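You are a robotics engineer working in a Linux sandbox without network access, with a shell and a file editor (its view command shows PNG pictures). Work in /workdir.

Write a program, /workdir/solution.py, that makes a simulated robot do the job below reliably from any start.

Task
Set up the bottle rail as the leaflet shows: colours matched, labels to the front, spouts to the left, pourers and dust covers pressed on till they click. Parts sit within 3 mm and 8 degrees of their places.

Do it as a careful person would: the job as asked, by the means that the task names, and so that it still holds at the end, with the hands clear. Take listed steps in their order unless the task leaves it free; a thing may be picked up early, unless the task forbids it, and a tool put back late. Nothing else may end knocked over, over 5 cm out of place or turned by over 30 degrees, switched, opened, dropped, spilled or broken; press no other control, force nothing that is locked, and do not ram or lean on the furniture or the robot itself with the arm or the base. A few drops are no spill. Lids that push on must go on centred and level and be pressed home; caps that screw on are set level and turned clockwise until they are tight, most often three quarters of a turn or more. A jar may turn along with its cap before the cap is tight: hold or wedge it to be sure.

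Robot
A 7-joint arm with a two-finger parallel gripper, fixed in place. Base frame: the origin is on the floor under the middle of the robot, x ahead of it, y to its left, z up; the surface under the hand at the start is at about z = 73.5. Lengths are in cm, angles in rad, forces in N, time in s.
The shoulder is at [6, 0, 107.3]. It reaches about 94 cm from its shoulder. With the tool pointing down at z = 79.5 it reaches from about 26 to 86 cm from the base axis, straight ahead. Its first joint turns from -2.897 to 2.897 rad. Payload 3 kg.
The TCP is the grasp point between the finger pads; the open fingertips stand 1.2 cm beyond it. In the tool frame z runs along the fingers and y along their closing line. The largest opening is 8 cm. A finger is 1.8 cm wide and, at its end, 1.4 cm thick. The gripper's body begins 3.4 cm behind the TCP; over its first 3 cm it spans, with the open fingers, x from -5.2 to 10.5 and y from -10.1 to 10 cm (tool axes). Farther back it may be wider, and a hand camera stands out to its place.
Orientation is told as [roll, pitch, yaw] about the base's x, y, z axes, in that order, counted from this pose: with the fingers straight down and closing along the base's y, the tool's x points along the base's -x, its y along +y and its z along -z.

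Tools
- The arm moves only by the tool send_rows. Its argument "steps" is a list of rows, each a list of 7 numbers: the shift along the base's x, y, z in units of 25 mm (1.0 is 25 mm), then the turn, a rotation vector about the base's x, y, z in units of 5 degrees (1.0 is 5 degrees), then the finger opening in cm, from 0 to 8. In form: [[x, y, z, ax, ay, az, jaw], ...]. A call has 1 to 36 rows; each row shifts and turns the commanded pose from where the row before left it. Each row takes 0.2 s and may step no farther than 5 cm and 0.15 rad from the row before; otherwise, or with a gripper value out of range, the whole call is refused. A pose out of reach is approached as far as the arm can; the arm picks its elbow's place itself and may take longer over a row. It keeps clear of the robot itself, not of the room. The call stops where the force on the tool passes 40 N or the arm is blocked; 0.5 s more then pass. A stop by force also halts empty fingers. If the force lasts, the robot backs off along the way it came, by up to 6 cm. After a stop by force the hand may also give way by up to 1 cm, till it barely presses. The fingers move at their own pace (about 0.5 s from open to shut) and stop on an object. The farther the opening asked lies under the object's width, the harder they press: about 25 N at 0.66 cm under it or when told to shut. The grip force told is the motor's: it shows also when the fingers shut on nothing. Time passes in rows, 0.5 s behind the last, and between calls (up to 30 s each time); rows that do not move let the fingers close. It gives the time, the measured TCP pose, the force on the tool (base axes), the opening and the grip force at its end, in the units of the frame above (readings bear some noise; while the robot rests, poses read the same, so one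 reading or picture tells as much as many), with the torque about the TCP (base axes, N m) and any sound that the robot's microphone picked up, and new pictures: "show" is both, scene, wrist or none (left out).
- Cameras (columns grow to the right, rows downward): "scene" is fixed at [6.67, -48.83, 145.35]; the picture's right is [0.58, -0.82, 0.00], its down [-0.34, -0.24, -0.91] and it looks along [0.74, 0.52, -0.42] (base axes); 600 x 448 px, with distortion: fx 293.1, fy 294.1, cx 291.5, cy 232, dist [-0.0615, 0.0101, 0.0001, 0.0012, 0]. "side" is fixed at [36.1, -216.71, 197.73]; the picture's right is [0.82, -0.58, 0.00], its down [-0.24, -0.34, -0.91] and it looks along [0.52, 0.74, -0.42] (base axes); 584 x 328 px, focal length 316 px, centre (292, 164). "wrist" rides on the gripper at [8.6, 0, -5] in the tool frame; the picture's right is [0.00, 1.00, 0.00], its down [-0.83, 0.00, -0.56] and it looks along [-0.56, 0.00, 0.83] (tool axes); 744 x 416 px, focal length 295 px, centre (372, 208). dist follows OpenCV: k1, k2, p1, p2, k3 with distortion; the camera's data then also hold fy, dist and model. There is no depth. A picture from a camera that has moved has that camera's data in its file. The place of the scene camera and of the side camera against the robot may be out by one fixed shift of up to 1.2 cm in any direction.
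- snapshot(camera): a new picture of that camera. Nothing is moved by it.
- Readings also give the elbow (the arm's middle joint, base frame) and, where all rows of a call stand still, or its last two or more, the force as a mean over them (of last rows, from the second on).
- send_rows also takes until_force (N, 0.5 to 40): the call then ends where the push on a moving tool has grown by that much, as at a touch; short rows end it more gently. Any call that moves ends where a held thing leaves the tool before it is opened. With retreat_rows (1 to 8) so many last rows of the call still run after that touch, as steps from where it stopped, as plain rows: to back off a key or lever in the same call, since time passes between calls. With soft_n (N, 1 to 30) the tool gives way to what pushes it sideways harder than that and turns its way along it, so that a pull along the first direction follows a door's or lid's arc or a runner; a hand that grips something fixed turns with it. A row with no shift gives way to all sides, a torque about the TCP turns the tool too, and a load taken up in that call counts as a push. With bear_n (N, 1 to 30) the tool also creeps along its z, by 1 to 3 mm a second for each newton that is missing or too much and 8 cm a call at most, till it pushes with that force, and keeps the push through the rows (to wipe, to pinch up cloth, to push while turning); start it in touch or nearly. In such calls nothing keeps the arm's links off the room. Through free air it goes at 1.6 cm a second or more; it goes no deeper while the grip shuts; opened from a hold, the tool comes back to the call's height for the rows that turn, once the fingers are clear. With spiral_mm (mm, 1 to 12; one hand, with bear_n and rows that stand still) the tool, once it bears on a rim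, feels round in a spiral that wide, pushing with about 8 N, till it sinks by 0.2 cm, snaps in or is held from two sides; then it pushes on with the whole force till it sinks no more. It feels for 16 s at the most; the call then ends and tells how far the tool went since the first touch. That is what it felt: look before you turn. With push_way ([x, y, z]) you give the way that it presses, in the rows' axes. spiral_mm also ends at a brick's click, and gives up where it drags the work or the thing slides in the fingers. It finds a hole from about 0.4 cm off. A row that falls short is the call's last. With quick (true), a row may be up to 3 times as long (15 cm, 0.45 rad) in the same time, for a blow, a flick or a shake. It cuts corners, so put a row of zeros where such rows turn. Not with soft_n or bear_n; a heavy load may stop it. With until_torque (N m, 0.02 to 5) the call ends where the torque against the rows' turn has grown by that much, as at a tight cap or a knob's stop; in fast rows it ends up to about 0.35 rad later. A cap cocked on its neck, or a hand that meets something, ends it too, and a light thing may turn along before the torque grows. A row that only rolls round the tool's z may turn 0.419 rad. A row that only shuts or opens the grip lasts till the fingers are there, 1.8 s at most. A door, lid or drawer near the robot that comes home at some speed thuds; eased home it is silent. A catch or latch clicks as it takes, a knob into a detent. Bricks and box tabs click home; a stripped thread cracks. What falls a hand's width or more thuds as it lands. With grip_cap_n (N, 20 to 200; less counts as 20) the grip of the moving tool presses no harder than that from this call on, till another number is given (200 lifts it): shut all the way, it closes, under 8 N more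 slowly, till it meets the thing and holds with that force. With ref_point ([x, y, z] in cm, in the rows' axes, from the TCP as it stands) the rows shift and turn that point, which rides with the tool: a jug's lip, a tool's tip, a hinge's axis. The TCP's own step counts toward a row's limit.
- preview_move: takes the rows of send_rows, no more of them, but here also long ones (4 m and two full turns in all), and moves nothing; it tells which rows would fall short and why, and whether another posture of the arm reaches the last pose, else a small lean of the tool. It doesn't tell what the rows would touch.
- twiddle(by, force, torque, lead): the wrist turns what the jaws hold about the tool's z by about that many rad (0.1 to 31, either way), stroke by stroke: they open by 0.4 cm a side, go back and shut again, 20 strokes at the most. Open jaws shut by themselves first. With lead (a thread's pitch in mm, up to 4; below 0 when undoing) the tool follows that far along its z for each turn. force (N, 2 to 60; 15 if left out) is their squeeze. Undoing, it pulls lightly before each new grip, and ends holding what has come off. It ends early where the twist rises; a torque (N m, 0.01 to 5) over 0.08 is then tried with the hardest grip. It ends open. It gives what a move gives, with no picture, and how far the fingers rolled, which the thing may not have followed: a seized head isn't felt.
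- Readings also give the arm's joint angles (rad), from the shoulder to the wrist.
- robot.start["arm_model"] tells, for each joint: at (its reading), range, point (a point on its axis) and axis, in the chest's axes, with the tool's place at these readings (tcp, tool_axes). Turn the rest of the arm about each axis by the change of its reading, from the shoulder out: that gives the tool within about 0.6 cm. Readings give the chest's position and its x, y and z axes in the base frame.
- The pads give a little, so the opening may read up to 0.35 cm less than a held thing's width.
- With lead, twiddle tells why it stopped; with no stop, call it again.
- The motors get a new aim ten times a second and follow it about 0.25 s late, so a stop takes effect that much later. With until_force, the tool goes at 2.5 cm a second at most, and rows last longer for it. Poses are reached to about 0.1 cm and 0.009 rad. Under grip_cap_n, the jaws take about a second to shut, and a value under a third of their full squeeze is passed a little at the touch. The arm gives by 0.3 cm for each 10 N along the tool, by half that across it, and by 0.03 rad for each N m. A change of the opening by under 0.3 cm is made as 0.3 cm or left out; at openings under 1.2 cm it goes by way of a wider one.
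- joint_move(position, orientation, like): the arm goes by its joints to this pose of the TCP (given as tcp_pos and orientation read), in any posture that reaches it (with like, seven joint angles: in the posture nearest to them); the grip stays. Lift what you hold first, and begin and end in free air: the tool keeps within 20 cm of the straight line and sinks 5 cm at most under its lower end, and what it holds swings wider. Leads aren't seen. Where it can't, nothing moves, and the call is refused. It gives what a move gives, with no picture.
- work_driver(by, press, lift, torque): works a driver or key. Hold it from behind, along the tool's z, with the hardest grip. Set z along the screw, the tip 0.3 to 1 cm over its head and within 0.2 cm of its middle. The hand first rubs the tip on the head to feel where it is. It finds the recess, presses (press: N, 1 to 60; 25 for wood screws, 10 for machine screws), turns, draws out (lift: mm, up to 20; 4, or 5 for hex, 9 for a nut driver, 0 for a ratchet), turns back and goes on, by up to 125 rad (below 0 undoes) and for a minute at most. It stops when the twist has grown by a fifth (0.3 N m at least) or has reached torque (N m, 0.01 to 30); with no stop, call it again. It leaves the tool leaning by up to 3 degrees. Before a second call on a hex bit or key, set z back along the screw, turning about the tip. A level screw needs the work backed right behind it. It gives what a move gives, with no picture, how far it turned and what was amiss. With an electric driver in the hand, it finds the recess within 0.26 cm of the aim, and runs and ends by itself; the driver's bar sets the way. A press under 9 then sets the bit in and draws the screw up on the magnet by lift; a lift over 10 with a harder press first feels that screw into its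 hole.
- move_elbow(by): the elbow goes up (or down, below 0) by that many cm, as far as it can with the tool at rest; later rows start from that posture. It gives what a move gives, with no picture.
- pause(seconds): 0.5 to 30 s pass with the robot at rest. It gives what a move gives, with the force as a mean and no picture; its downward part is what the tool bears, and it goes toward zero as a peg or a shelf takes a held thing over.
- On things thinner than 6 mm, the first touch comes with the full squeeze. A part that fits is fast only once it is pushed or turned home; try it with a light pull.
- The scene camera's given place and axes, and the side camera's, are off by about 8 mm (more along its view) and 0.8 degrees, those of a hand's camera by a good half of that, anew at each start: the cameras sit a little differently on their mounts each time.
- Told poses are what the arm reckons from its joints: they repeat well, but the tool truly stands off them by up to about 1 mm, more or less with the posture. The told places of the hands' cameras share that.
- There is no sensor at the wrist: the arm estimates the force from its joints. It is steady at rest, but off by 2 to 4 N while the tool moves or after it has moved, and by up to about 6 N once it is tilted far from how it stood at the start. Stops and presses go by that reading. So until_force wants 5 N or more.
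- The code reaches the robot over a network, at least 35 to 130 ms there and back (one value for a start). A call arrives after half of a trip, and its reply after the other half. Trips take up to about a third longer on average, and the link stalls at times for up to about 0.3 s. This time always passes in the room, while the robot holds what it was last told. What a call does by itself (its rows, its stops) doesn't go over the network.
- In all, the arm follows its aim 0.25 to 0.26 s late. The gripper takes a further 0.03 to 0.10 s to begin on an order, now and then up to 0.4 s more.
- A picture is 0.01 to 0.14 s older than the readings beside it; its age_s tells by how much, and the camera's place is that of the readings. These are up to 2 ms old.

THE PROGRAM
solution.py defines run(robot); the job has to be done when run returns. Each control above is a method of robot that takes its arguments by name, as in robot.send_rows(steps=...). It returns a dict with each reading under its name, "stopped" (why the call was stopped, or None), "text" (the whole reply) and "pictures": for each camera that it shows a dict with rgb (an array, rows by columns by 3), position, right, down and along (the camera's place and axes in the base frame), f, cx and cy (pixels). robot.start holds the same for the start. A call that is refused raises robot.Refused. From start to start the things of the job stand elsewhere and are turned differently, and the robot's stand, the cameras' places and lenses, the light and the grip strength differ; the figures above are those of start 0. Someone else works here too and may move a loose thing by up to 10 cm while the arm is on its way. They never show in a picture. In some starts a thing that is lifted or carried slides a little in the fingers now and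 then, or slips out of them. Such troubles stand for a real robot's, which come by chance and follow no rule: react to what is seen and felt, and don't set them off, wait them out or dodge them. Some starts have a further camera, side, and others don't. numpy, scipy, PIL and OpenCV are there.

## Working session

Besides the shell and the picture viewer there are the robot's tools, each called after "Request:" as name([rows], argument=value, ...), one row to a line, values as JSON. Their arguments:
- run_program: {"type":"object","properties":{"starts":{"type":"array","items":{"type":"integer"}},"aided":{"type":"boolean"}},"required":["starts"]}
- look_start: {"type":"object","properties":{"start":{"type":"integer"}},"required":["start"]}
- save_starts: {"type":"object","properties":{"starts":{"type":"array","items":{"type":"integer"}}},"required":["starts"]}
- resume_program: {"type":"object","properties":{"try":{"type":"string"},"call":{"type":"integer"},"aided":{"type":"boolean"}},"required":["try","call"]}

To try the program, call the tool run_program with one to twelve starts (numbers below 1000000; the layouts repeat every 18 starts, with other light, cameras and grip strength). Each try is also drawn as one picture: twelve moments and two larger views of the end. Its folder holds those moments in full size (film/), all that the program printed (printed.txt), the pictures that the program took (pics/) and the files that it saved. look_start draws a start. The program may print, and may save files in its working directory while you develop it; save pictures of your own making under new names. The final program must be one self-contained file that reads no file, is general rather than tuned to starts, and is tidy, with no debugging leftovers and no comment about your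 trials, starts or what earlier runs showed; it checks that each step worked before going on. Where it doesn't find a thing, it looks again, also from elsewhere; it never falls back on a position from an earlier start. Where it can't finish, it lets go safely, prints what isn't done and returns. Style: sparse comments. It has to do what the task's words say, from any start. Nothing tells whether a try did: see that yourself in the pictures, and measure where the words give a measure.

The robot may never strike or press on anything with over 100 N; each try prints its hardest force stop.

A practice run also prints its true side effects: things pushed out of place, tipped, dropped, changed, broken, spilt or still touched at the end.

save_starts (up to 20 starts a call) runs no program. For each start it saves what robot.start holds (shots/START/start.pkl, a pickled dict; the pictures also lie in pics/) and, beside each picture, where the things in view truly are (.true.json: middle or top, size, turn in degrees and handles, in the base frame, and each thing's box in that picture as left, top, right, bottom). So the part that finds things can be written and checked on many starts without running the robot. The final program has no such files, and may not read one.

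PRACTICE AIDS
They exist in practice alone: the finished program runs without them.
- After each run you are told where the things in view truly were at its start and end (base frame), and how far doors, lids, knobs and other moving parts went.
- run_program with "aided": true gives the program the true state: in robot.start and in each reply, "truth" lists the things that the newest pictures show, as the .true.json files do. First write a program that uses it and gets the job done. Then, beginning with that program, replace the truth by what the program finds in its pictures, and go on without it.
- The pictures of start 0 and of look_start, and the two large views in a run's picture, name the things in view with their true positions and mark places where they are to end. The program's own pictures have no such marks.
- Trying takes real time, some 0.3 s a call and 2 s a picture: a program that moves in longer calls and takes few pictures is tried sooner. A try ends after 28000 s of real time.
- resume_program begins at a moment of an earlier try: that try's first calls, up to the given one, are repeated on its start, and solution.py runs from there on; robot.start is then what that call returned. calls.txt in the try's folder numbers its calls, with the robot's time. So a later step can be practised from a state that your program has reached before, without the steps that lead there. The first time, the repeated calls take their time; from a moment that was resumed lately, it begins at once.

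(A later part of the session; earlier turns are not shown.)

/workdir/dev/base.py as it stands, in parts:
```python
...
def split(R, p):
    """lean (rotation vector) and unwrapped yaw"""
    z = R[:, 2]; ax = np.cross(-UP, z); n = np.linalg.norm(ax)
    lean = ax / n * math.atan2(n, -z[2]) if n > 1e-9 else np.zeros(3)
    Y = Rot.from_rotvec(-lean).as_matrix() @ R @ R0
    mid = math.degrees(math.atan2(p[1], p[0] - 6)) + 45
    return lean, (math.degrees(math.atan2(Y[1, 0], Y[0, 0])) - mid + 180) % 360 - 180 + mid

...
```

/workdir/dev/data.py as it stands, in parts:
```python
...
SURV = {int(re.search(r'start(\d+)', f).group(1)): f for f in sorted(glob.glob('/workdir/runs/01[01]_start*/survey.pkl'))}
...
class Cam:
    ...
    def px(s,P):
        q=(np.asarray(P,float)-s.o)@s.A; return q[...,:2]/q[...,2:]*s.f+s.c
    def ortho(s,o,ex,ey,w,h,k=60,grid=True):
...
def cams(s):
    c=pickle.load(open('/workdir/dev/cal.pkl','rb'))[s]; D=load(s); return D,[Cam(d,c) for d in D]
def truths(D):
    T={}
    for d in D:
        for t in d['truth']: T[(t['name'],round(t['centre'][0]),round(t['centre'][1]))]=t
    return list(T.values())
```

View /workdir/v/a.png

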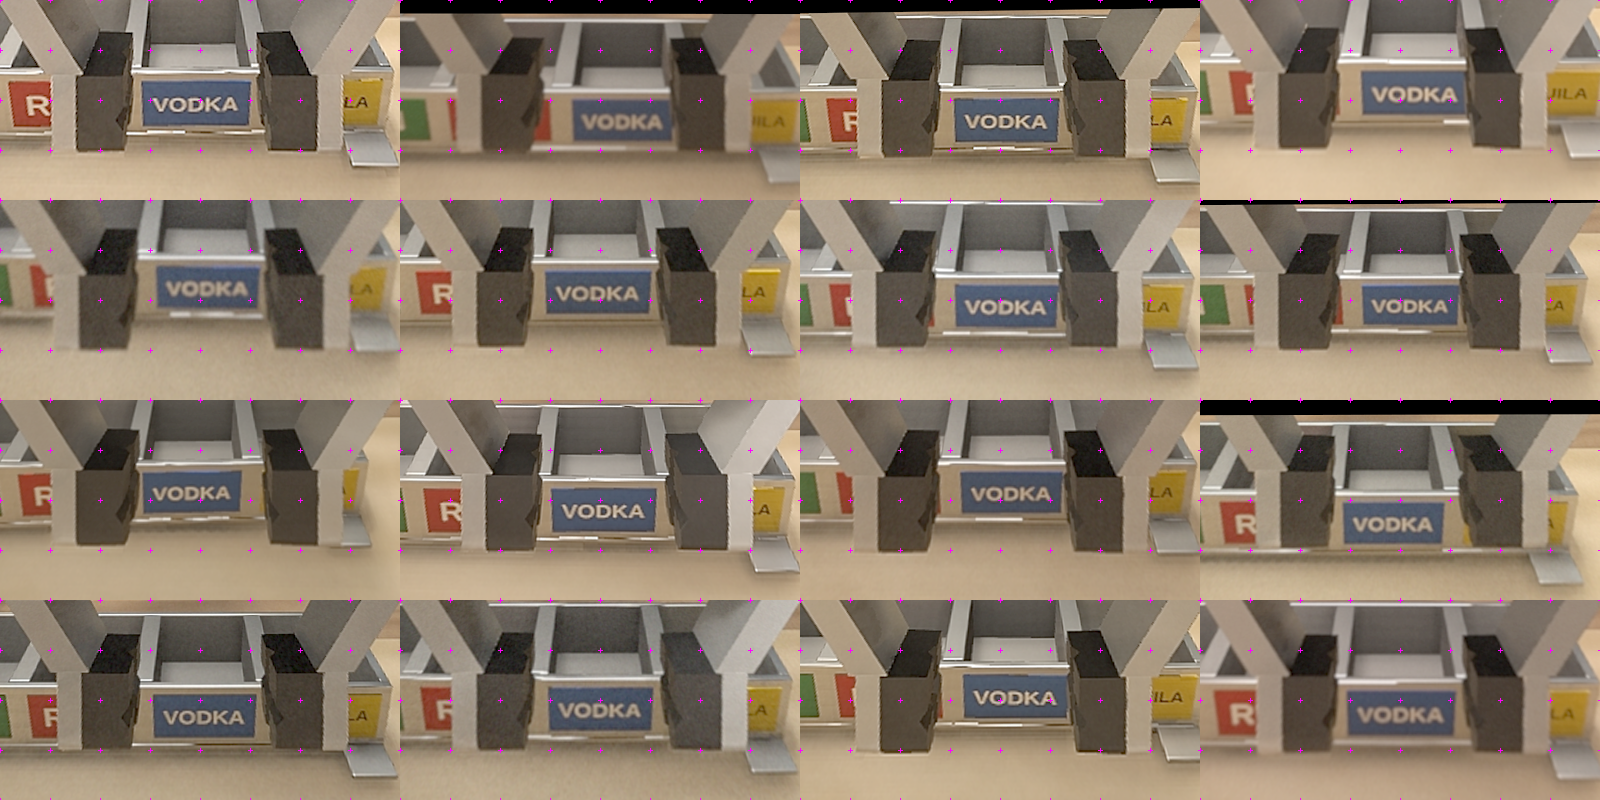

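View /workdir/v/b.png

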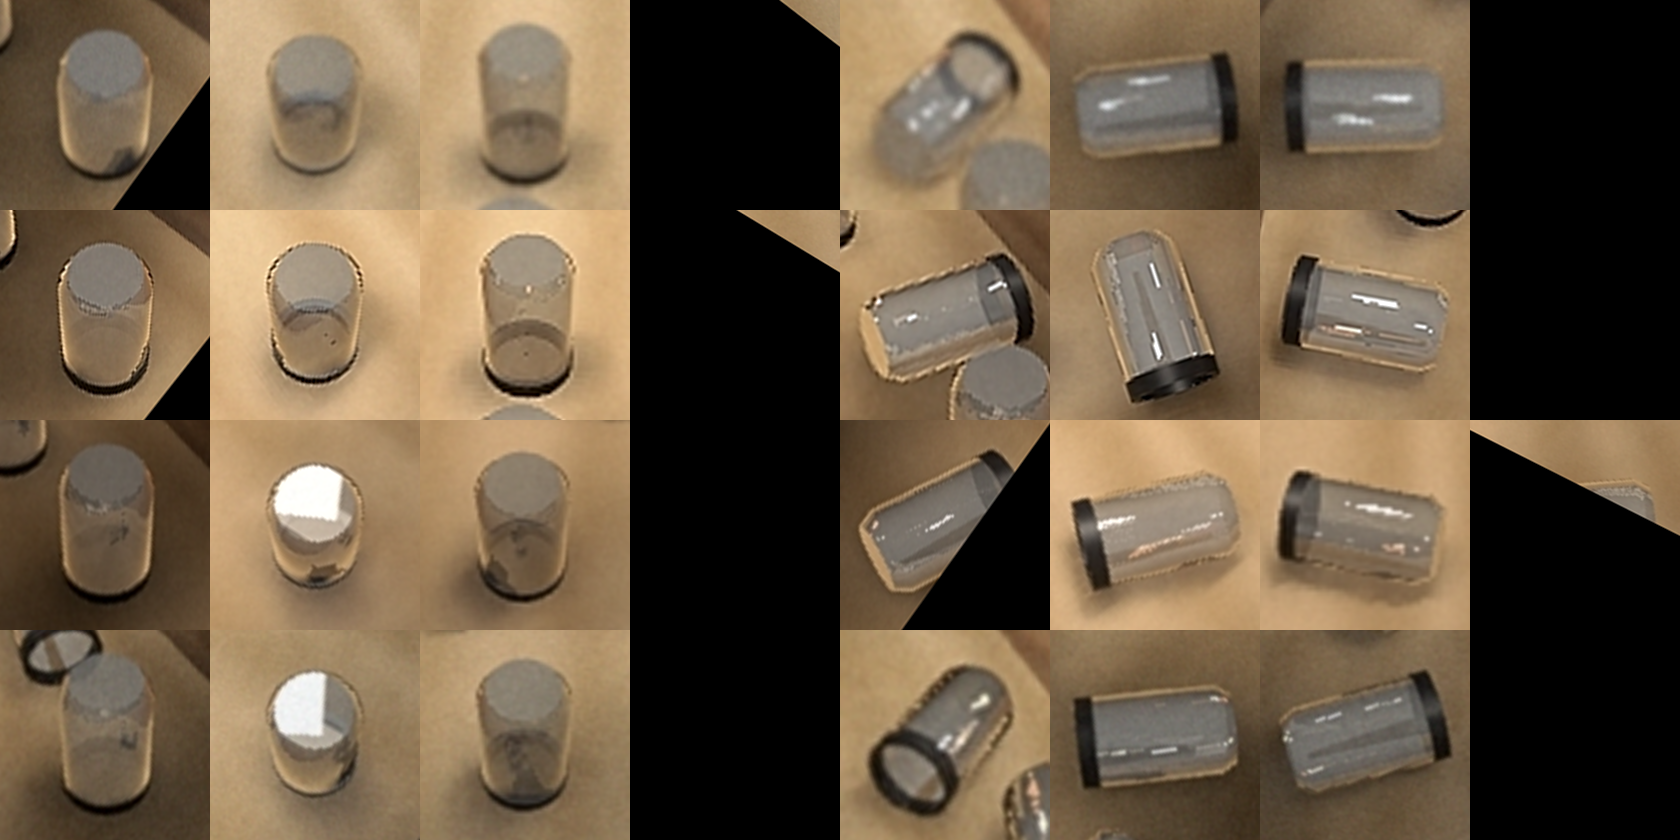

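```bash
cd /workdir; python3 -c "
import sys; sys.path.insert(0,'dev')
from data import *
D,C=cams(0)
ims=[C[i].ortho([68.8,34,80],[0,-1,0],[0,0,-1],30,5,55) for i in (1,19,18,11)]
ims+= [C[i].ortho([77,34,79.0],[0,-1,0],[-1,0,0],30,10,55) for i in (8,)]
ims+= [C[i].ortho([77,34,79.0],[0,-1,0],[-1,0,0],30,10,55) for i in (9,)]
cv2.imwrite('v/a.png',np.vstack(ims)[...,::-1])
"
```

```text
(no output)
```

View /workdir/v/a.png

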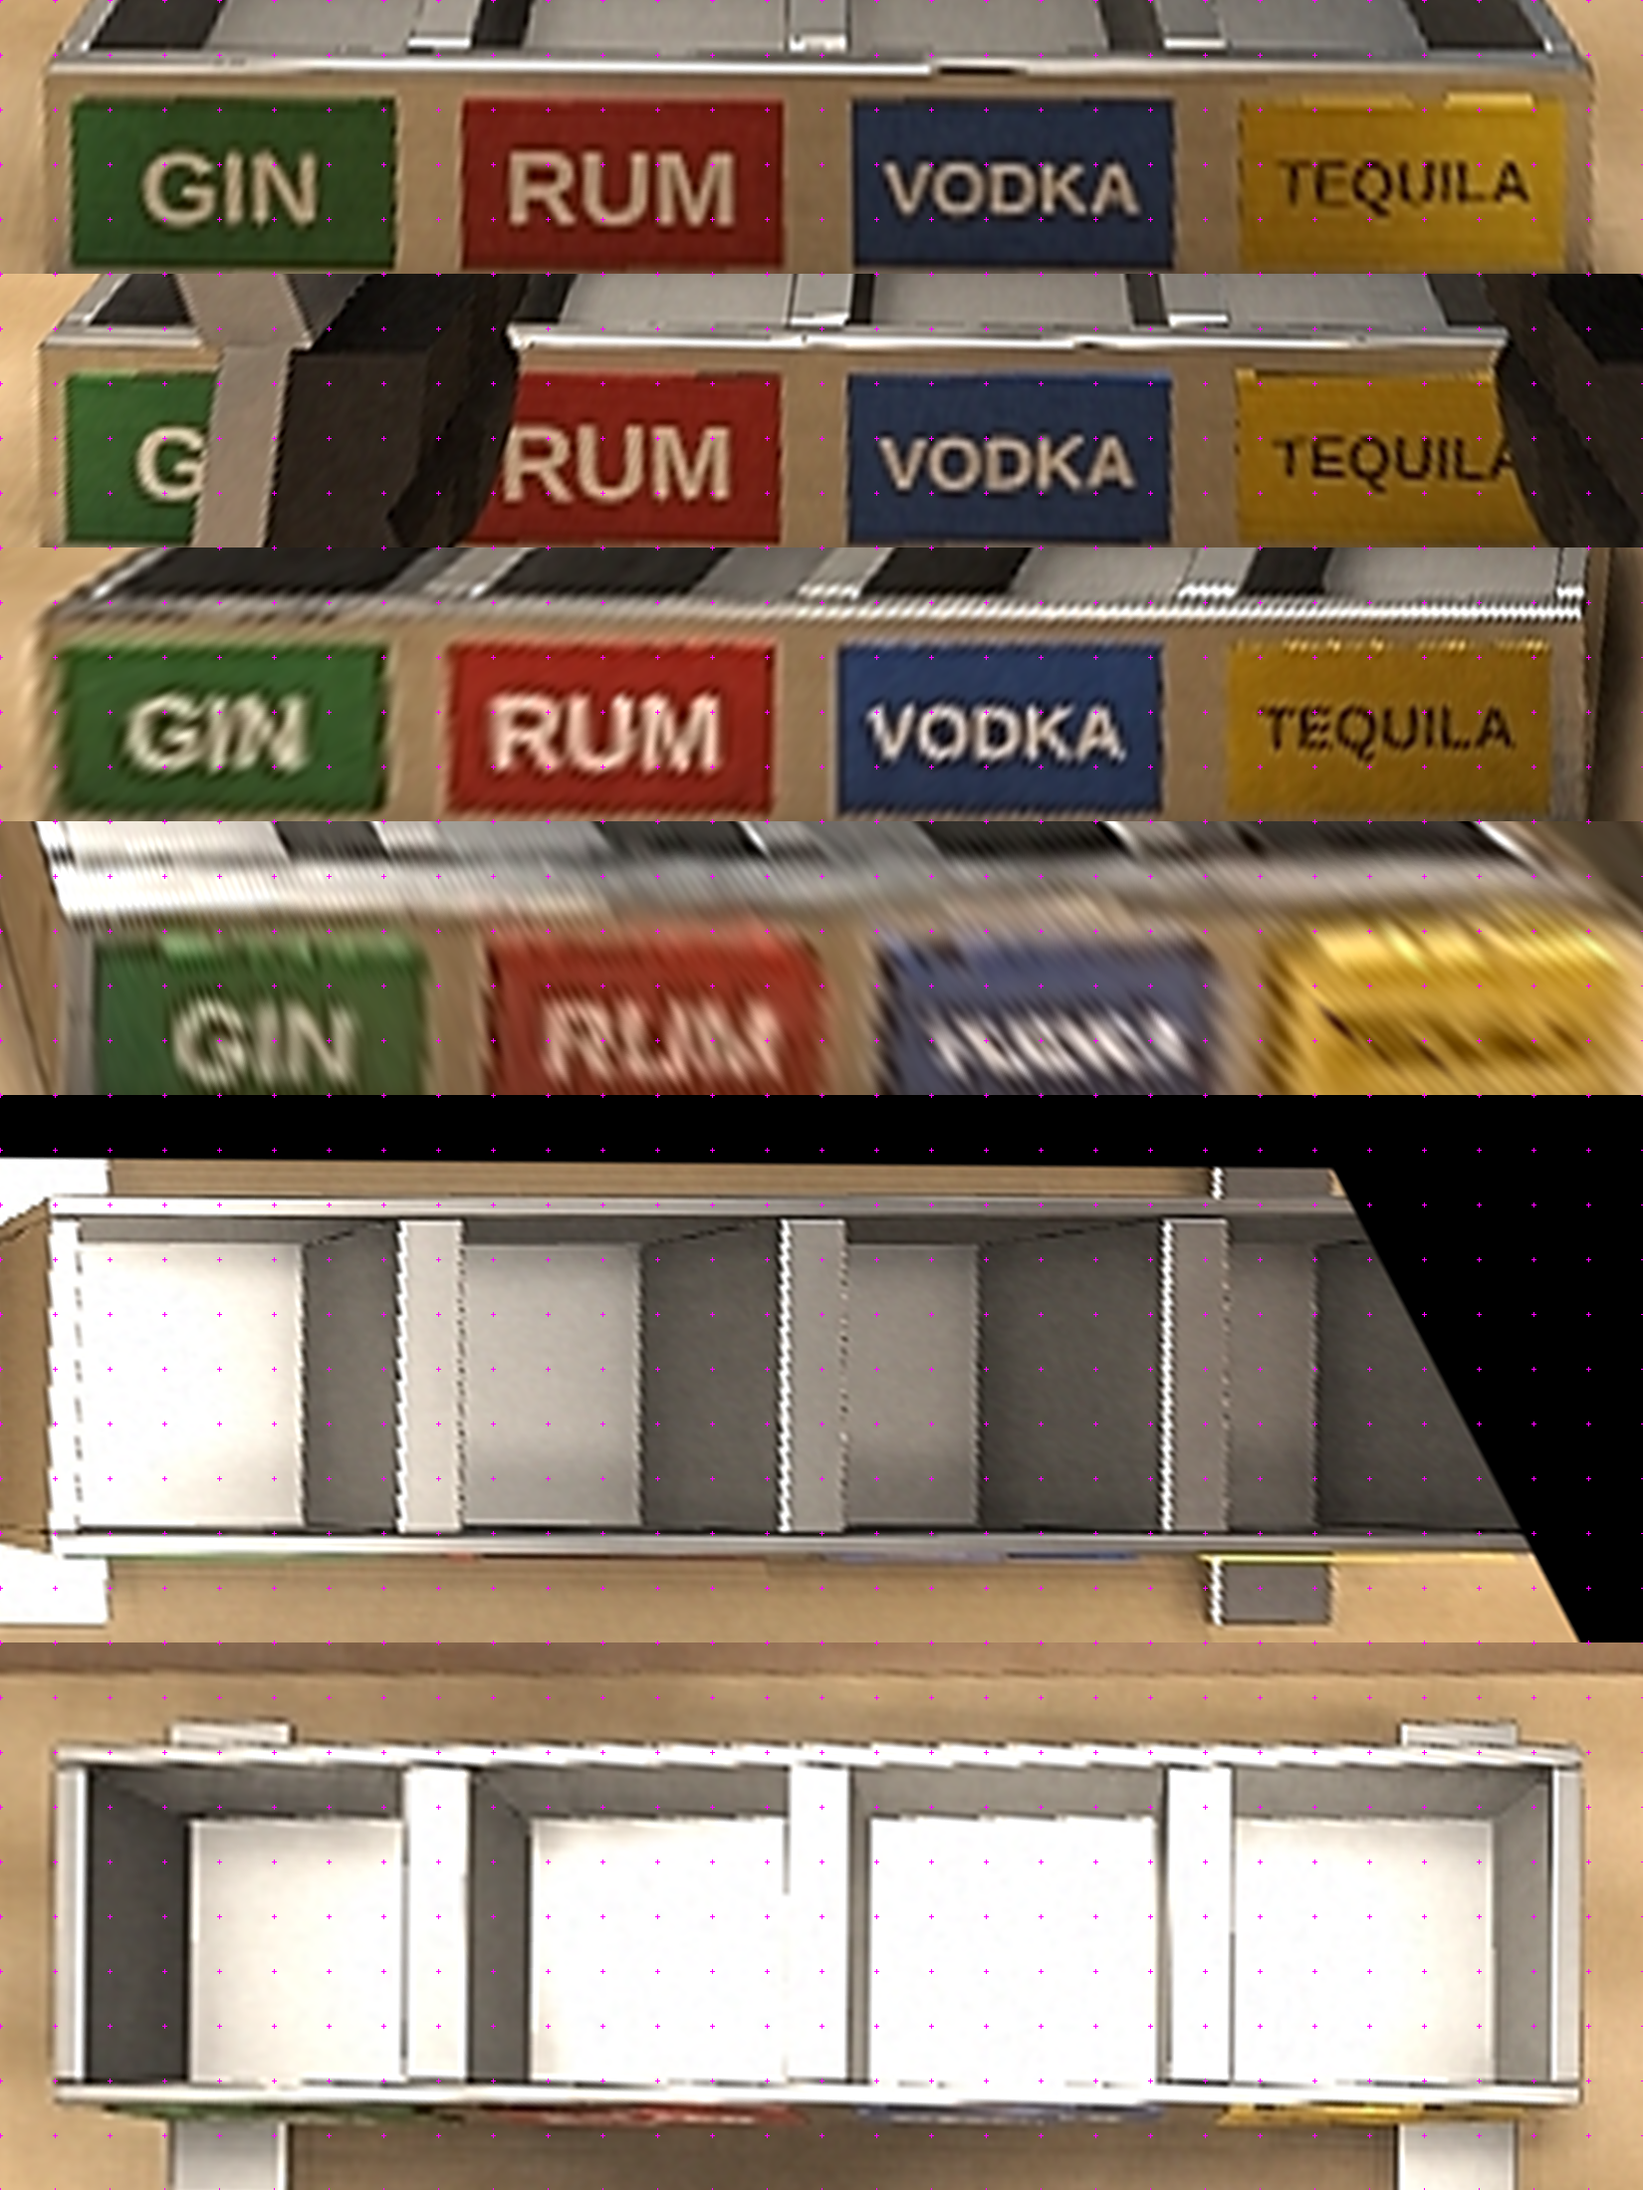

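```bash
cd /workdir; cat > dev/col.py <<'E'
import sys; sys.path.insert(0,'/workdir/dev')
from data import *
import collections
a=np.linspace(0,2*np.pi,40,endpoint=False); U=np.c_[np.cos(a),np.sin(a),0*a]; Z=np.array([0,0,1.])
S=collections.defaultdict(list)
def take(c,P,N=None):
    if N is not None:
        d=c.o-P; P=P[(d*N).sum(1)/np.linalg.norm(d,axis=1)>0.3]
    q=(P-c.o)@c.A; P=P[(q[:,2]>5)&(q[:,2]<36)]
    uv=c.px(P).round().astype(int); ok=(uv[:,0]>5)&(uv[:,0]<738)&(uv[:,1]>5)&(uv[:,1]<270); uv=uv[ok]
    return cv2.GaussianBlur(c.rgb,(0,0),0.7)[uv[:,1],uv[:,0]].astype(float)
for s in sorted(SURV):
    D,C=cams(s); T=truths(D); sh=D[1]['sh']; loc=collections.defaultdict(list)
    for c in C[:20]:
        g=np.array([[x,y,74.4] for x in (47,49,55,57,65) for y in np.arange(12,30,1.5)])+sh
        loc['board'].append(take(c,g))
        loc['table'].append(take(c,np.array([[x,y,73.5] for x in (40,42,43) for y in np.arange(-10,40,2)])+sh))
        for t in T:
            p=np.array(t['centre']); n=t['name'].split()
            if 'ring' in n:
                loc[n[0]+' top'].append(take(c,p+1.77*U+0.6*Z)); loc[n[0]+' side'].append(take(c,p+2.1*U,U))
            if 'bottle' in n and n[0]=='house':
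                k=dict(gin='green',rum='red',vodka='blue',tequila='yellow')[n[1]]; b=np.radians(t['yaw']-90+np.linspace(-55,55,20)); V=np.c_[np.cos(b),np.sin(b),0*b]
                loc[k+' label'].append(take(c,[p[0],p[1],80.1]+2.72*V,V))
            if 'cover' in n and t['tilt']<10: loc['cover top'].append(take(c,p+0.8*U+2.55*Z))
        for k,y in zip(('green','red','blue','yellow'),(29.5,22.5,15.5,8.5)):
            P=np.array([[68.5,y+d,z] for d in np.linspace(-2.3,2.3,8) for z in (75.8,77.8)])+sh
            loc[k+' rail'].append(take(c,P,np.array([-1,0,0.])))
    b=np.median(np.log(np.vstack(loc['board'])+3),0); print(s,np.exp(b).round(),(b-b[1]).round(2), [ (lambda m:(m-m[1]).round(2)[[0,2]].tolist())(np.median(np.log(x+3),0)) for x in loc['board'] if len(x)>40][:4])
    for k in loc: S[k].append(np.log(np.vstack(loc[k])+3)-(b-b[1])+[0.25,0,-0.42])
im=np.full((800,1000,3),255,np.uint8)
col=dict(green=(0,160,0),red=(0,0,255),blue=(255,0,0),yellow=(0,200,220),board=(100,140,180),table=(40,60,110),cover=(128,128,128))
for k in sorted(S):
    L=np.vstack(S[k]); u=L[:,0]-L[:,1]; v=L[:,2]-L[:,1]
    print(k.ljust(13),len(L),'u',np.percentile(u,[3,20,50,80,97]).round(2),'v',np.percentile(v,[3,20,50,80,97]).round(2),'G',np.exp(np.percentile(L[:,1],[3,50,97])).round())
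    for x,y in list(zip(u,v))[::max(1,len(L)//1200)]: cv2.circle(im,(int(400+x*250),int(250-y*220)),1,col[k.split()[0]],-1)
for x in np.arange(-1.5,2.5,.5):
    for y in np.arange(-2.5,1.5,.5): cv2.drawMarker(im,(int(400+x*250),int(250-y*220)),(0,0,0),0,16 if x==y==0 else 6)
cv2.imwrite('/workdir/v/a.png',im)
E
python3 dev/col.py
```

```text
0 [199. 165. 120.] [ 0.19  0.   -0.31] [[0.19, -0.32], [0.19, -0.33], [0.2, -0.35], [0.19, -0.3]]
1 [185. 149. 106.] [ 0.22  0.   -0.34] [[0.22, -0.33], [0.23, -0.37], [0.26, -0.38], [0.24, -0.37]]
2 [199. 164. 114.] [ 0.19  0.   -0.36] [[0.2, -0.38], [0.2, -0.37], [0.21, -0.39], [0.21, -0.39]]
3 [218. 178. 130.] [ 0.2   0.   -0.31] [[0.2, -0.31], [0.21, -0.34], [0.21, -0.35], [0.18, -0.31]]
4 [179. 151. 113.] [ 0.17  0.   -0.29] [[0.17, -0.28], [0.17, -0.3], [0.18, -0.33], [0.17, -0.28]]
5 [172. 142. 101.] [ 0.19  0.   -0.34] [[0.19, -0.35], [0.19, -0.32], [0.19, -0.37], [0.19, -0.36]]
6 [181. 154. 116.] [ 0.16  0.   -0.28] [[0.16, -0.28], [0.16, -0.31], [0.18, -0.3], [0.16, -0.29]]
7 [198. 164. 119.] [ 0.19  0.   -0.32] [[0.19, -0.33], [0.18, -0.34], [0.19, -0.32], [0.19, -0.33]]
8 [187. 155. 110.] [ 0.19  0.   -0.34] [[0.19, -0.34], [0.19, -0.35], [0.19, -0.37], [0.19, -0.33]]
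9 [202. 166. 120.] [ 0.2   0.   -0.32] [[0.2, -0.31], [0.19, -0.35], [0.22, -0.36], [0.2, -0.36]]
10 [168. 136.  98.] [ 0.21  0.   -0.33] [[0.22, -0.36], [0.22, -0.34], [0.23, -0.35], [0.22, -0.37]]
12 [196. 164. 116.] [ 0.18  0.   -0.35] [[0.18, -0.34], [0.18, -0.36], [0.21, -0.37], [0.2, -0.36]]
14 [164. 138.  99.] [ 0.17  0.   -0.33] [[0.18, -0.34], [0.18, -0.32], [0.19, -0.33], [0.18, -0.34]]
15 [159. 134.  98.] [ 0.17  0.   -0.31] [[0.18, -0.32], [0.17, -0.34], [0.2, -0.34], [0.18, -0.34]]
16 [183. 151. 107.] [ 0.19  0.   -0.34] [[0.2, -0.36], [0.2, -0.35], [0.22, -0.37], [0.22, -0.37]]
17 [184. 145. 105.] [ 0.24  0.   -0.32] [[0.23, -0.32], [0.24, -0.34], [0.26, -0.32], [0.25, -0.34]]
blue label    1221 u [-0.37 -0.33 -0.18  0.15  0.27] v [-0.45 -0.16  0.22  0.36  0.39] G [ 28.  62. 125.]
blue rail     1496 u [-0.19 -0.11 -0.06 -0.01  0.06] v [0.05 0.13 0.19 0.25 0.3 ] G [37. 55. 76.]
blue side     1085 u [-0.19 -0.1  -0.02  0.09  0.21] v [-0.17  0.05  0.17  0.25  0.32] G [32. 45. 71.]
blue top      5420 u [-0.45 -0.31 -0.19 -0.1   0.01] v [0.11 0.23 0.31 0.39 0.43] G [ 63. 101. 143.]
board         7579 u [0.23 0.24 0.25 0.27 0.31] v [-0.48 -0.45 -0.42 -0.4  -0.38] G [ 80. 154. 201.]
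cover top     13176 u [0.08 0.11 0.14 0.15 0.17] v [-0.25 -0.23 -0.21 -0.17 -0.13] G [ 96. 125. 237.]
green label   767 u [-0.56 -0.51 -0.42  0.02  0.18] v [-1.2  -1.02 -0.82 -0.57 -0.38] G [ 38.  60. 118.]
green rail    1571 u [-0.37 -0.32 -0.25 -0.17 -0.05] v [-0.9  -0.85 -0.8  -0.75 -0.64] G [54. 73. 97.]
green side    784 u [-0.43 -0.34 -0.24 -0.09  0.07] v [-1.01 -0.92 -0.86 -0.79 -0.67] G [41. 60. 87.]
green top     3766 u [-0.71 -0.6  -0.45 -0.31 -0.2 ] v [-0.79 -0.74 -0.66 -0.53 -0.43] G [ 77. 131. 173.]
red label     893 u [0.45 0.66 1.43 1.54 1.69] v [-0.79 -0.56 -0.37 -0.3  -0.25] G [ 16.  34. 106.]
red rail      1494 u [0.87 1.08 1.18 1.24 1.3 ] v [-0.67 -0.59 -0.54 -0.49 -0.4 ] G [28. 42. 65.]
red side      1119 u [0.8  1.07 1.27 1.38 1.51] v [-0.8  -0.67 -0.58 -0.52 -0.45] G [19. 29. 52.]
red top       4012 u [0.64 0.98 1.16 1.32 1.49] v [-0.43 -0.34 -0.27 -0.21 -0.17] G [ 44.  59. 105.]
table         3568 u [0.29 0.32 0.35 0.38 0.43] v [-0.59 -0.5  -0.45 -0.4  -0.36] G [ 46.  99. 152.]
yellow label  569 u [0.33 0.36 0.39 0.45 0.49] v [-2.51 -2.13 -1.92 -1.79 -1.64] G [ 60. 106. 149.]
yellow rail   1340 u [0.35 0.36 0.38 0.43 0.45] v [-1.97 -1.81 -1.7  -1.54 -1.31] G [ 72. 107. 148.]
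yellow side   676 u [0.33 0.38 0.4  0.42 0.44] v [-2.35 -1.93 -1.69 -1.37 -0.96] G [ 59.  91. 123.]
yellow top    3196 u [0.11 0.18 0.24 0.27 0.3 ] v [-1.64 -1.41 -1.22 -1.02 -0.78] G [124. 195. 240.]
```

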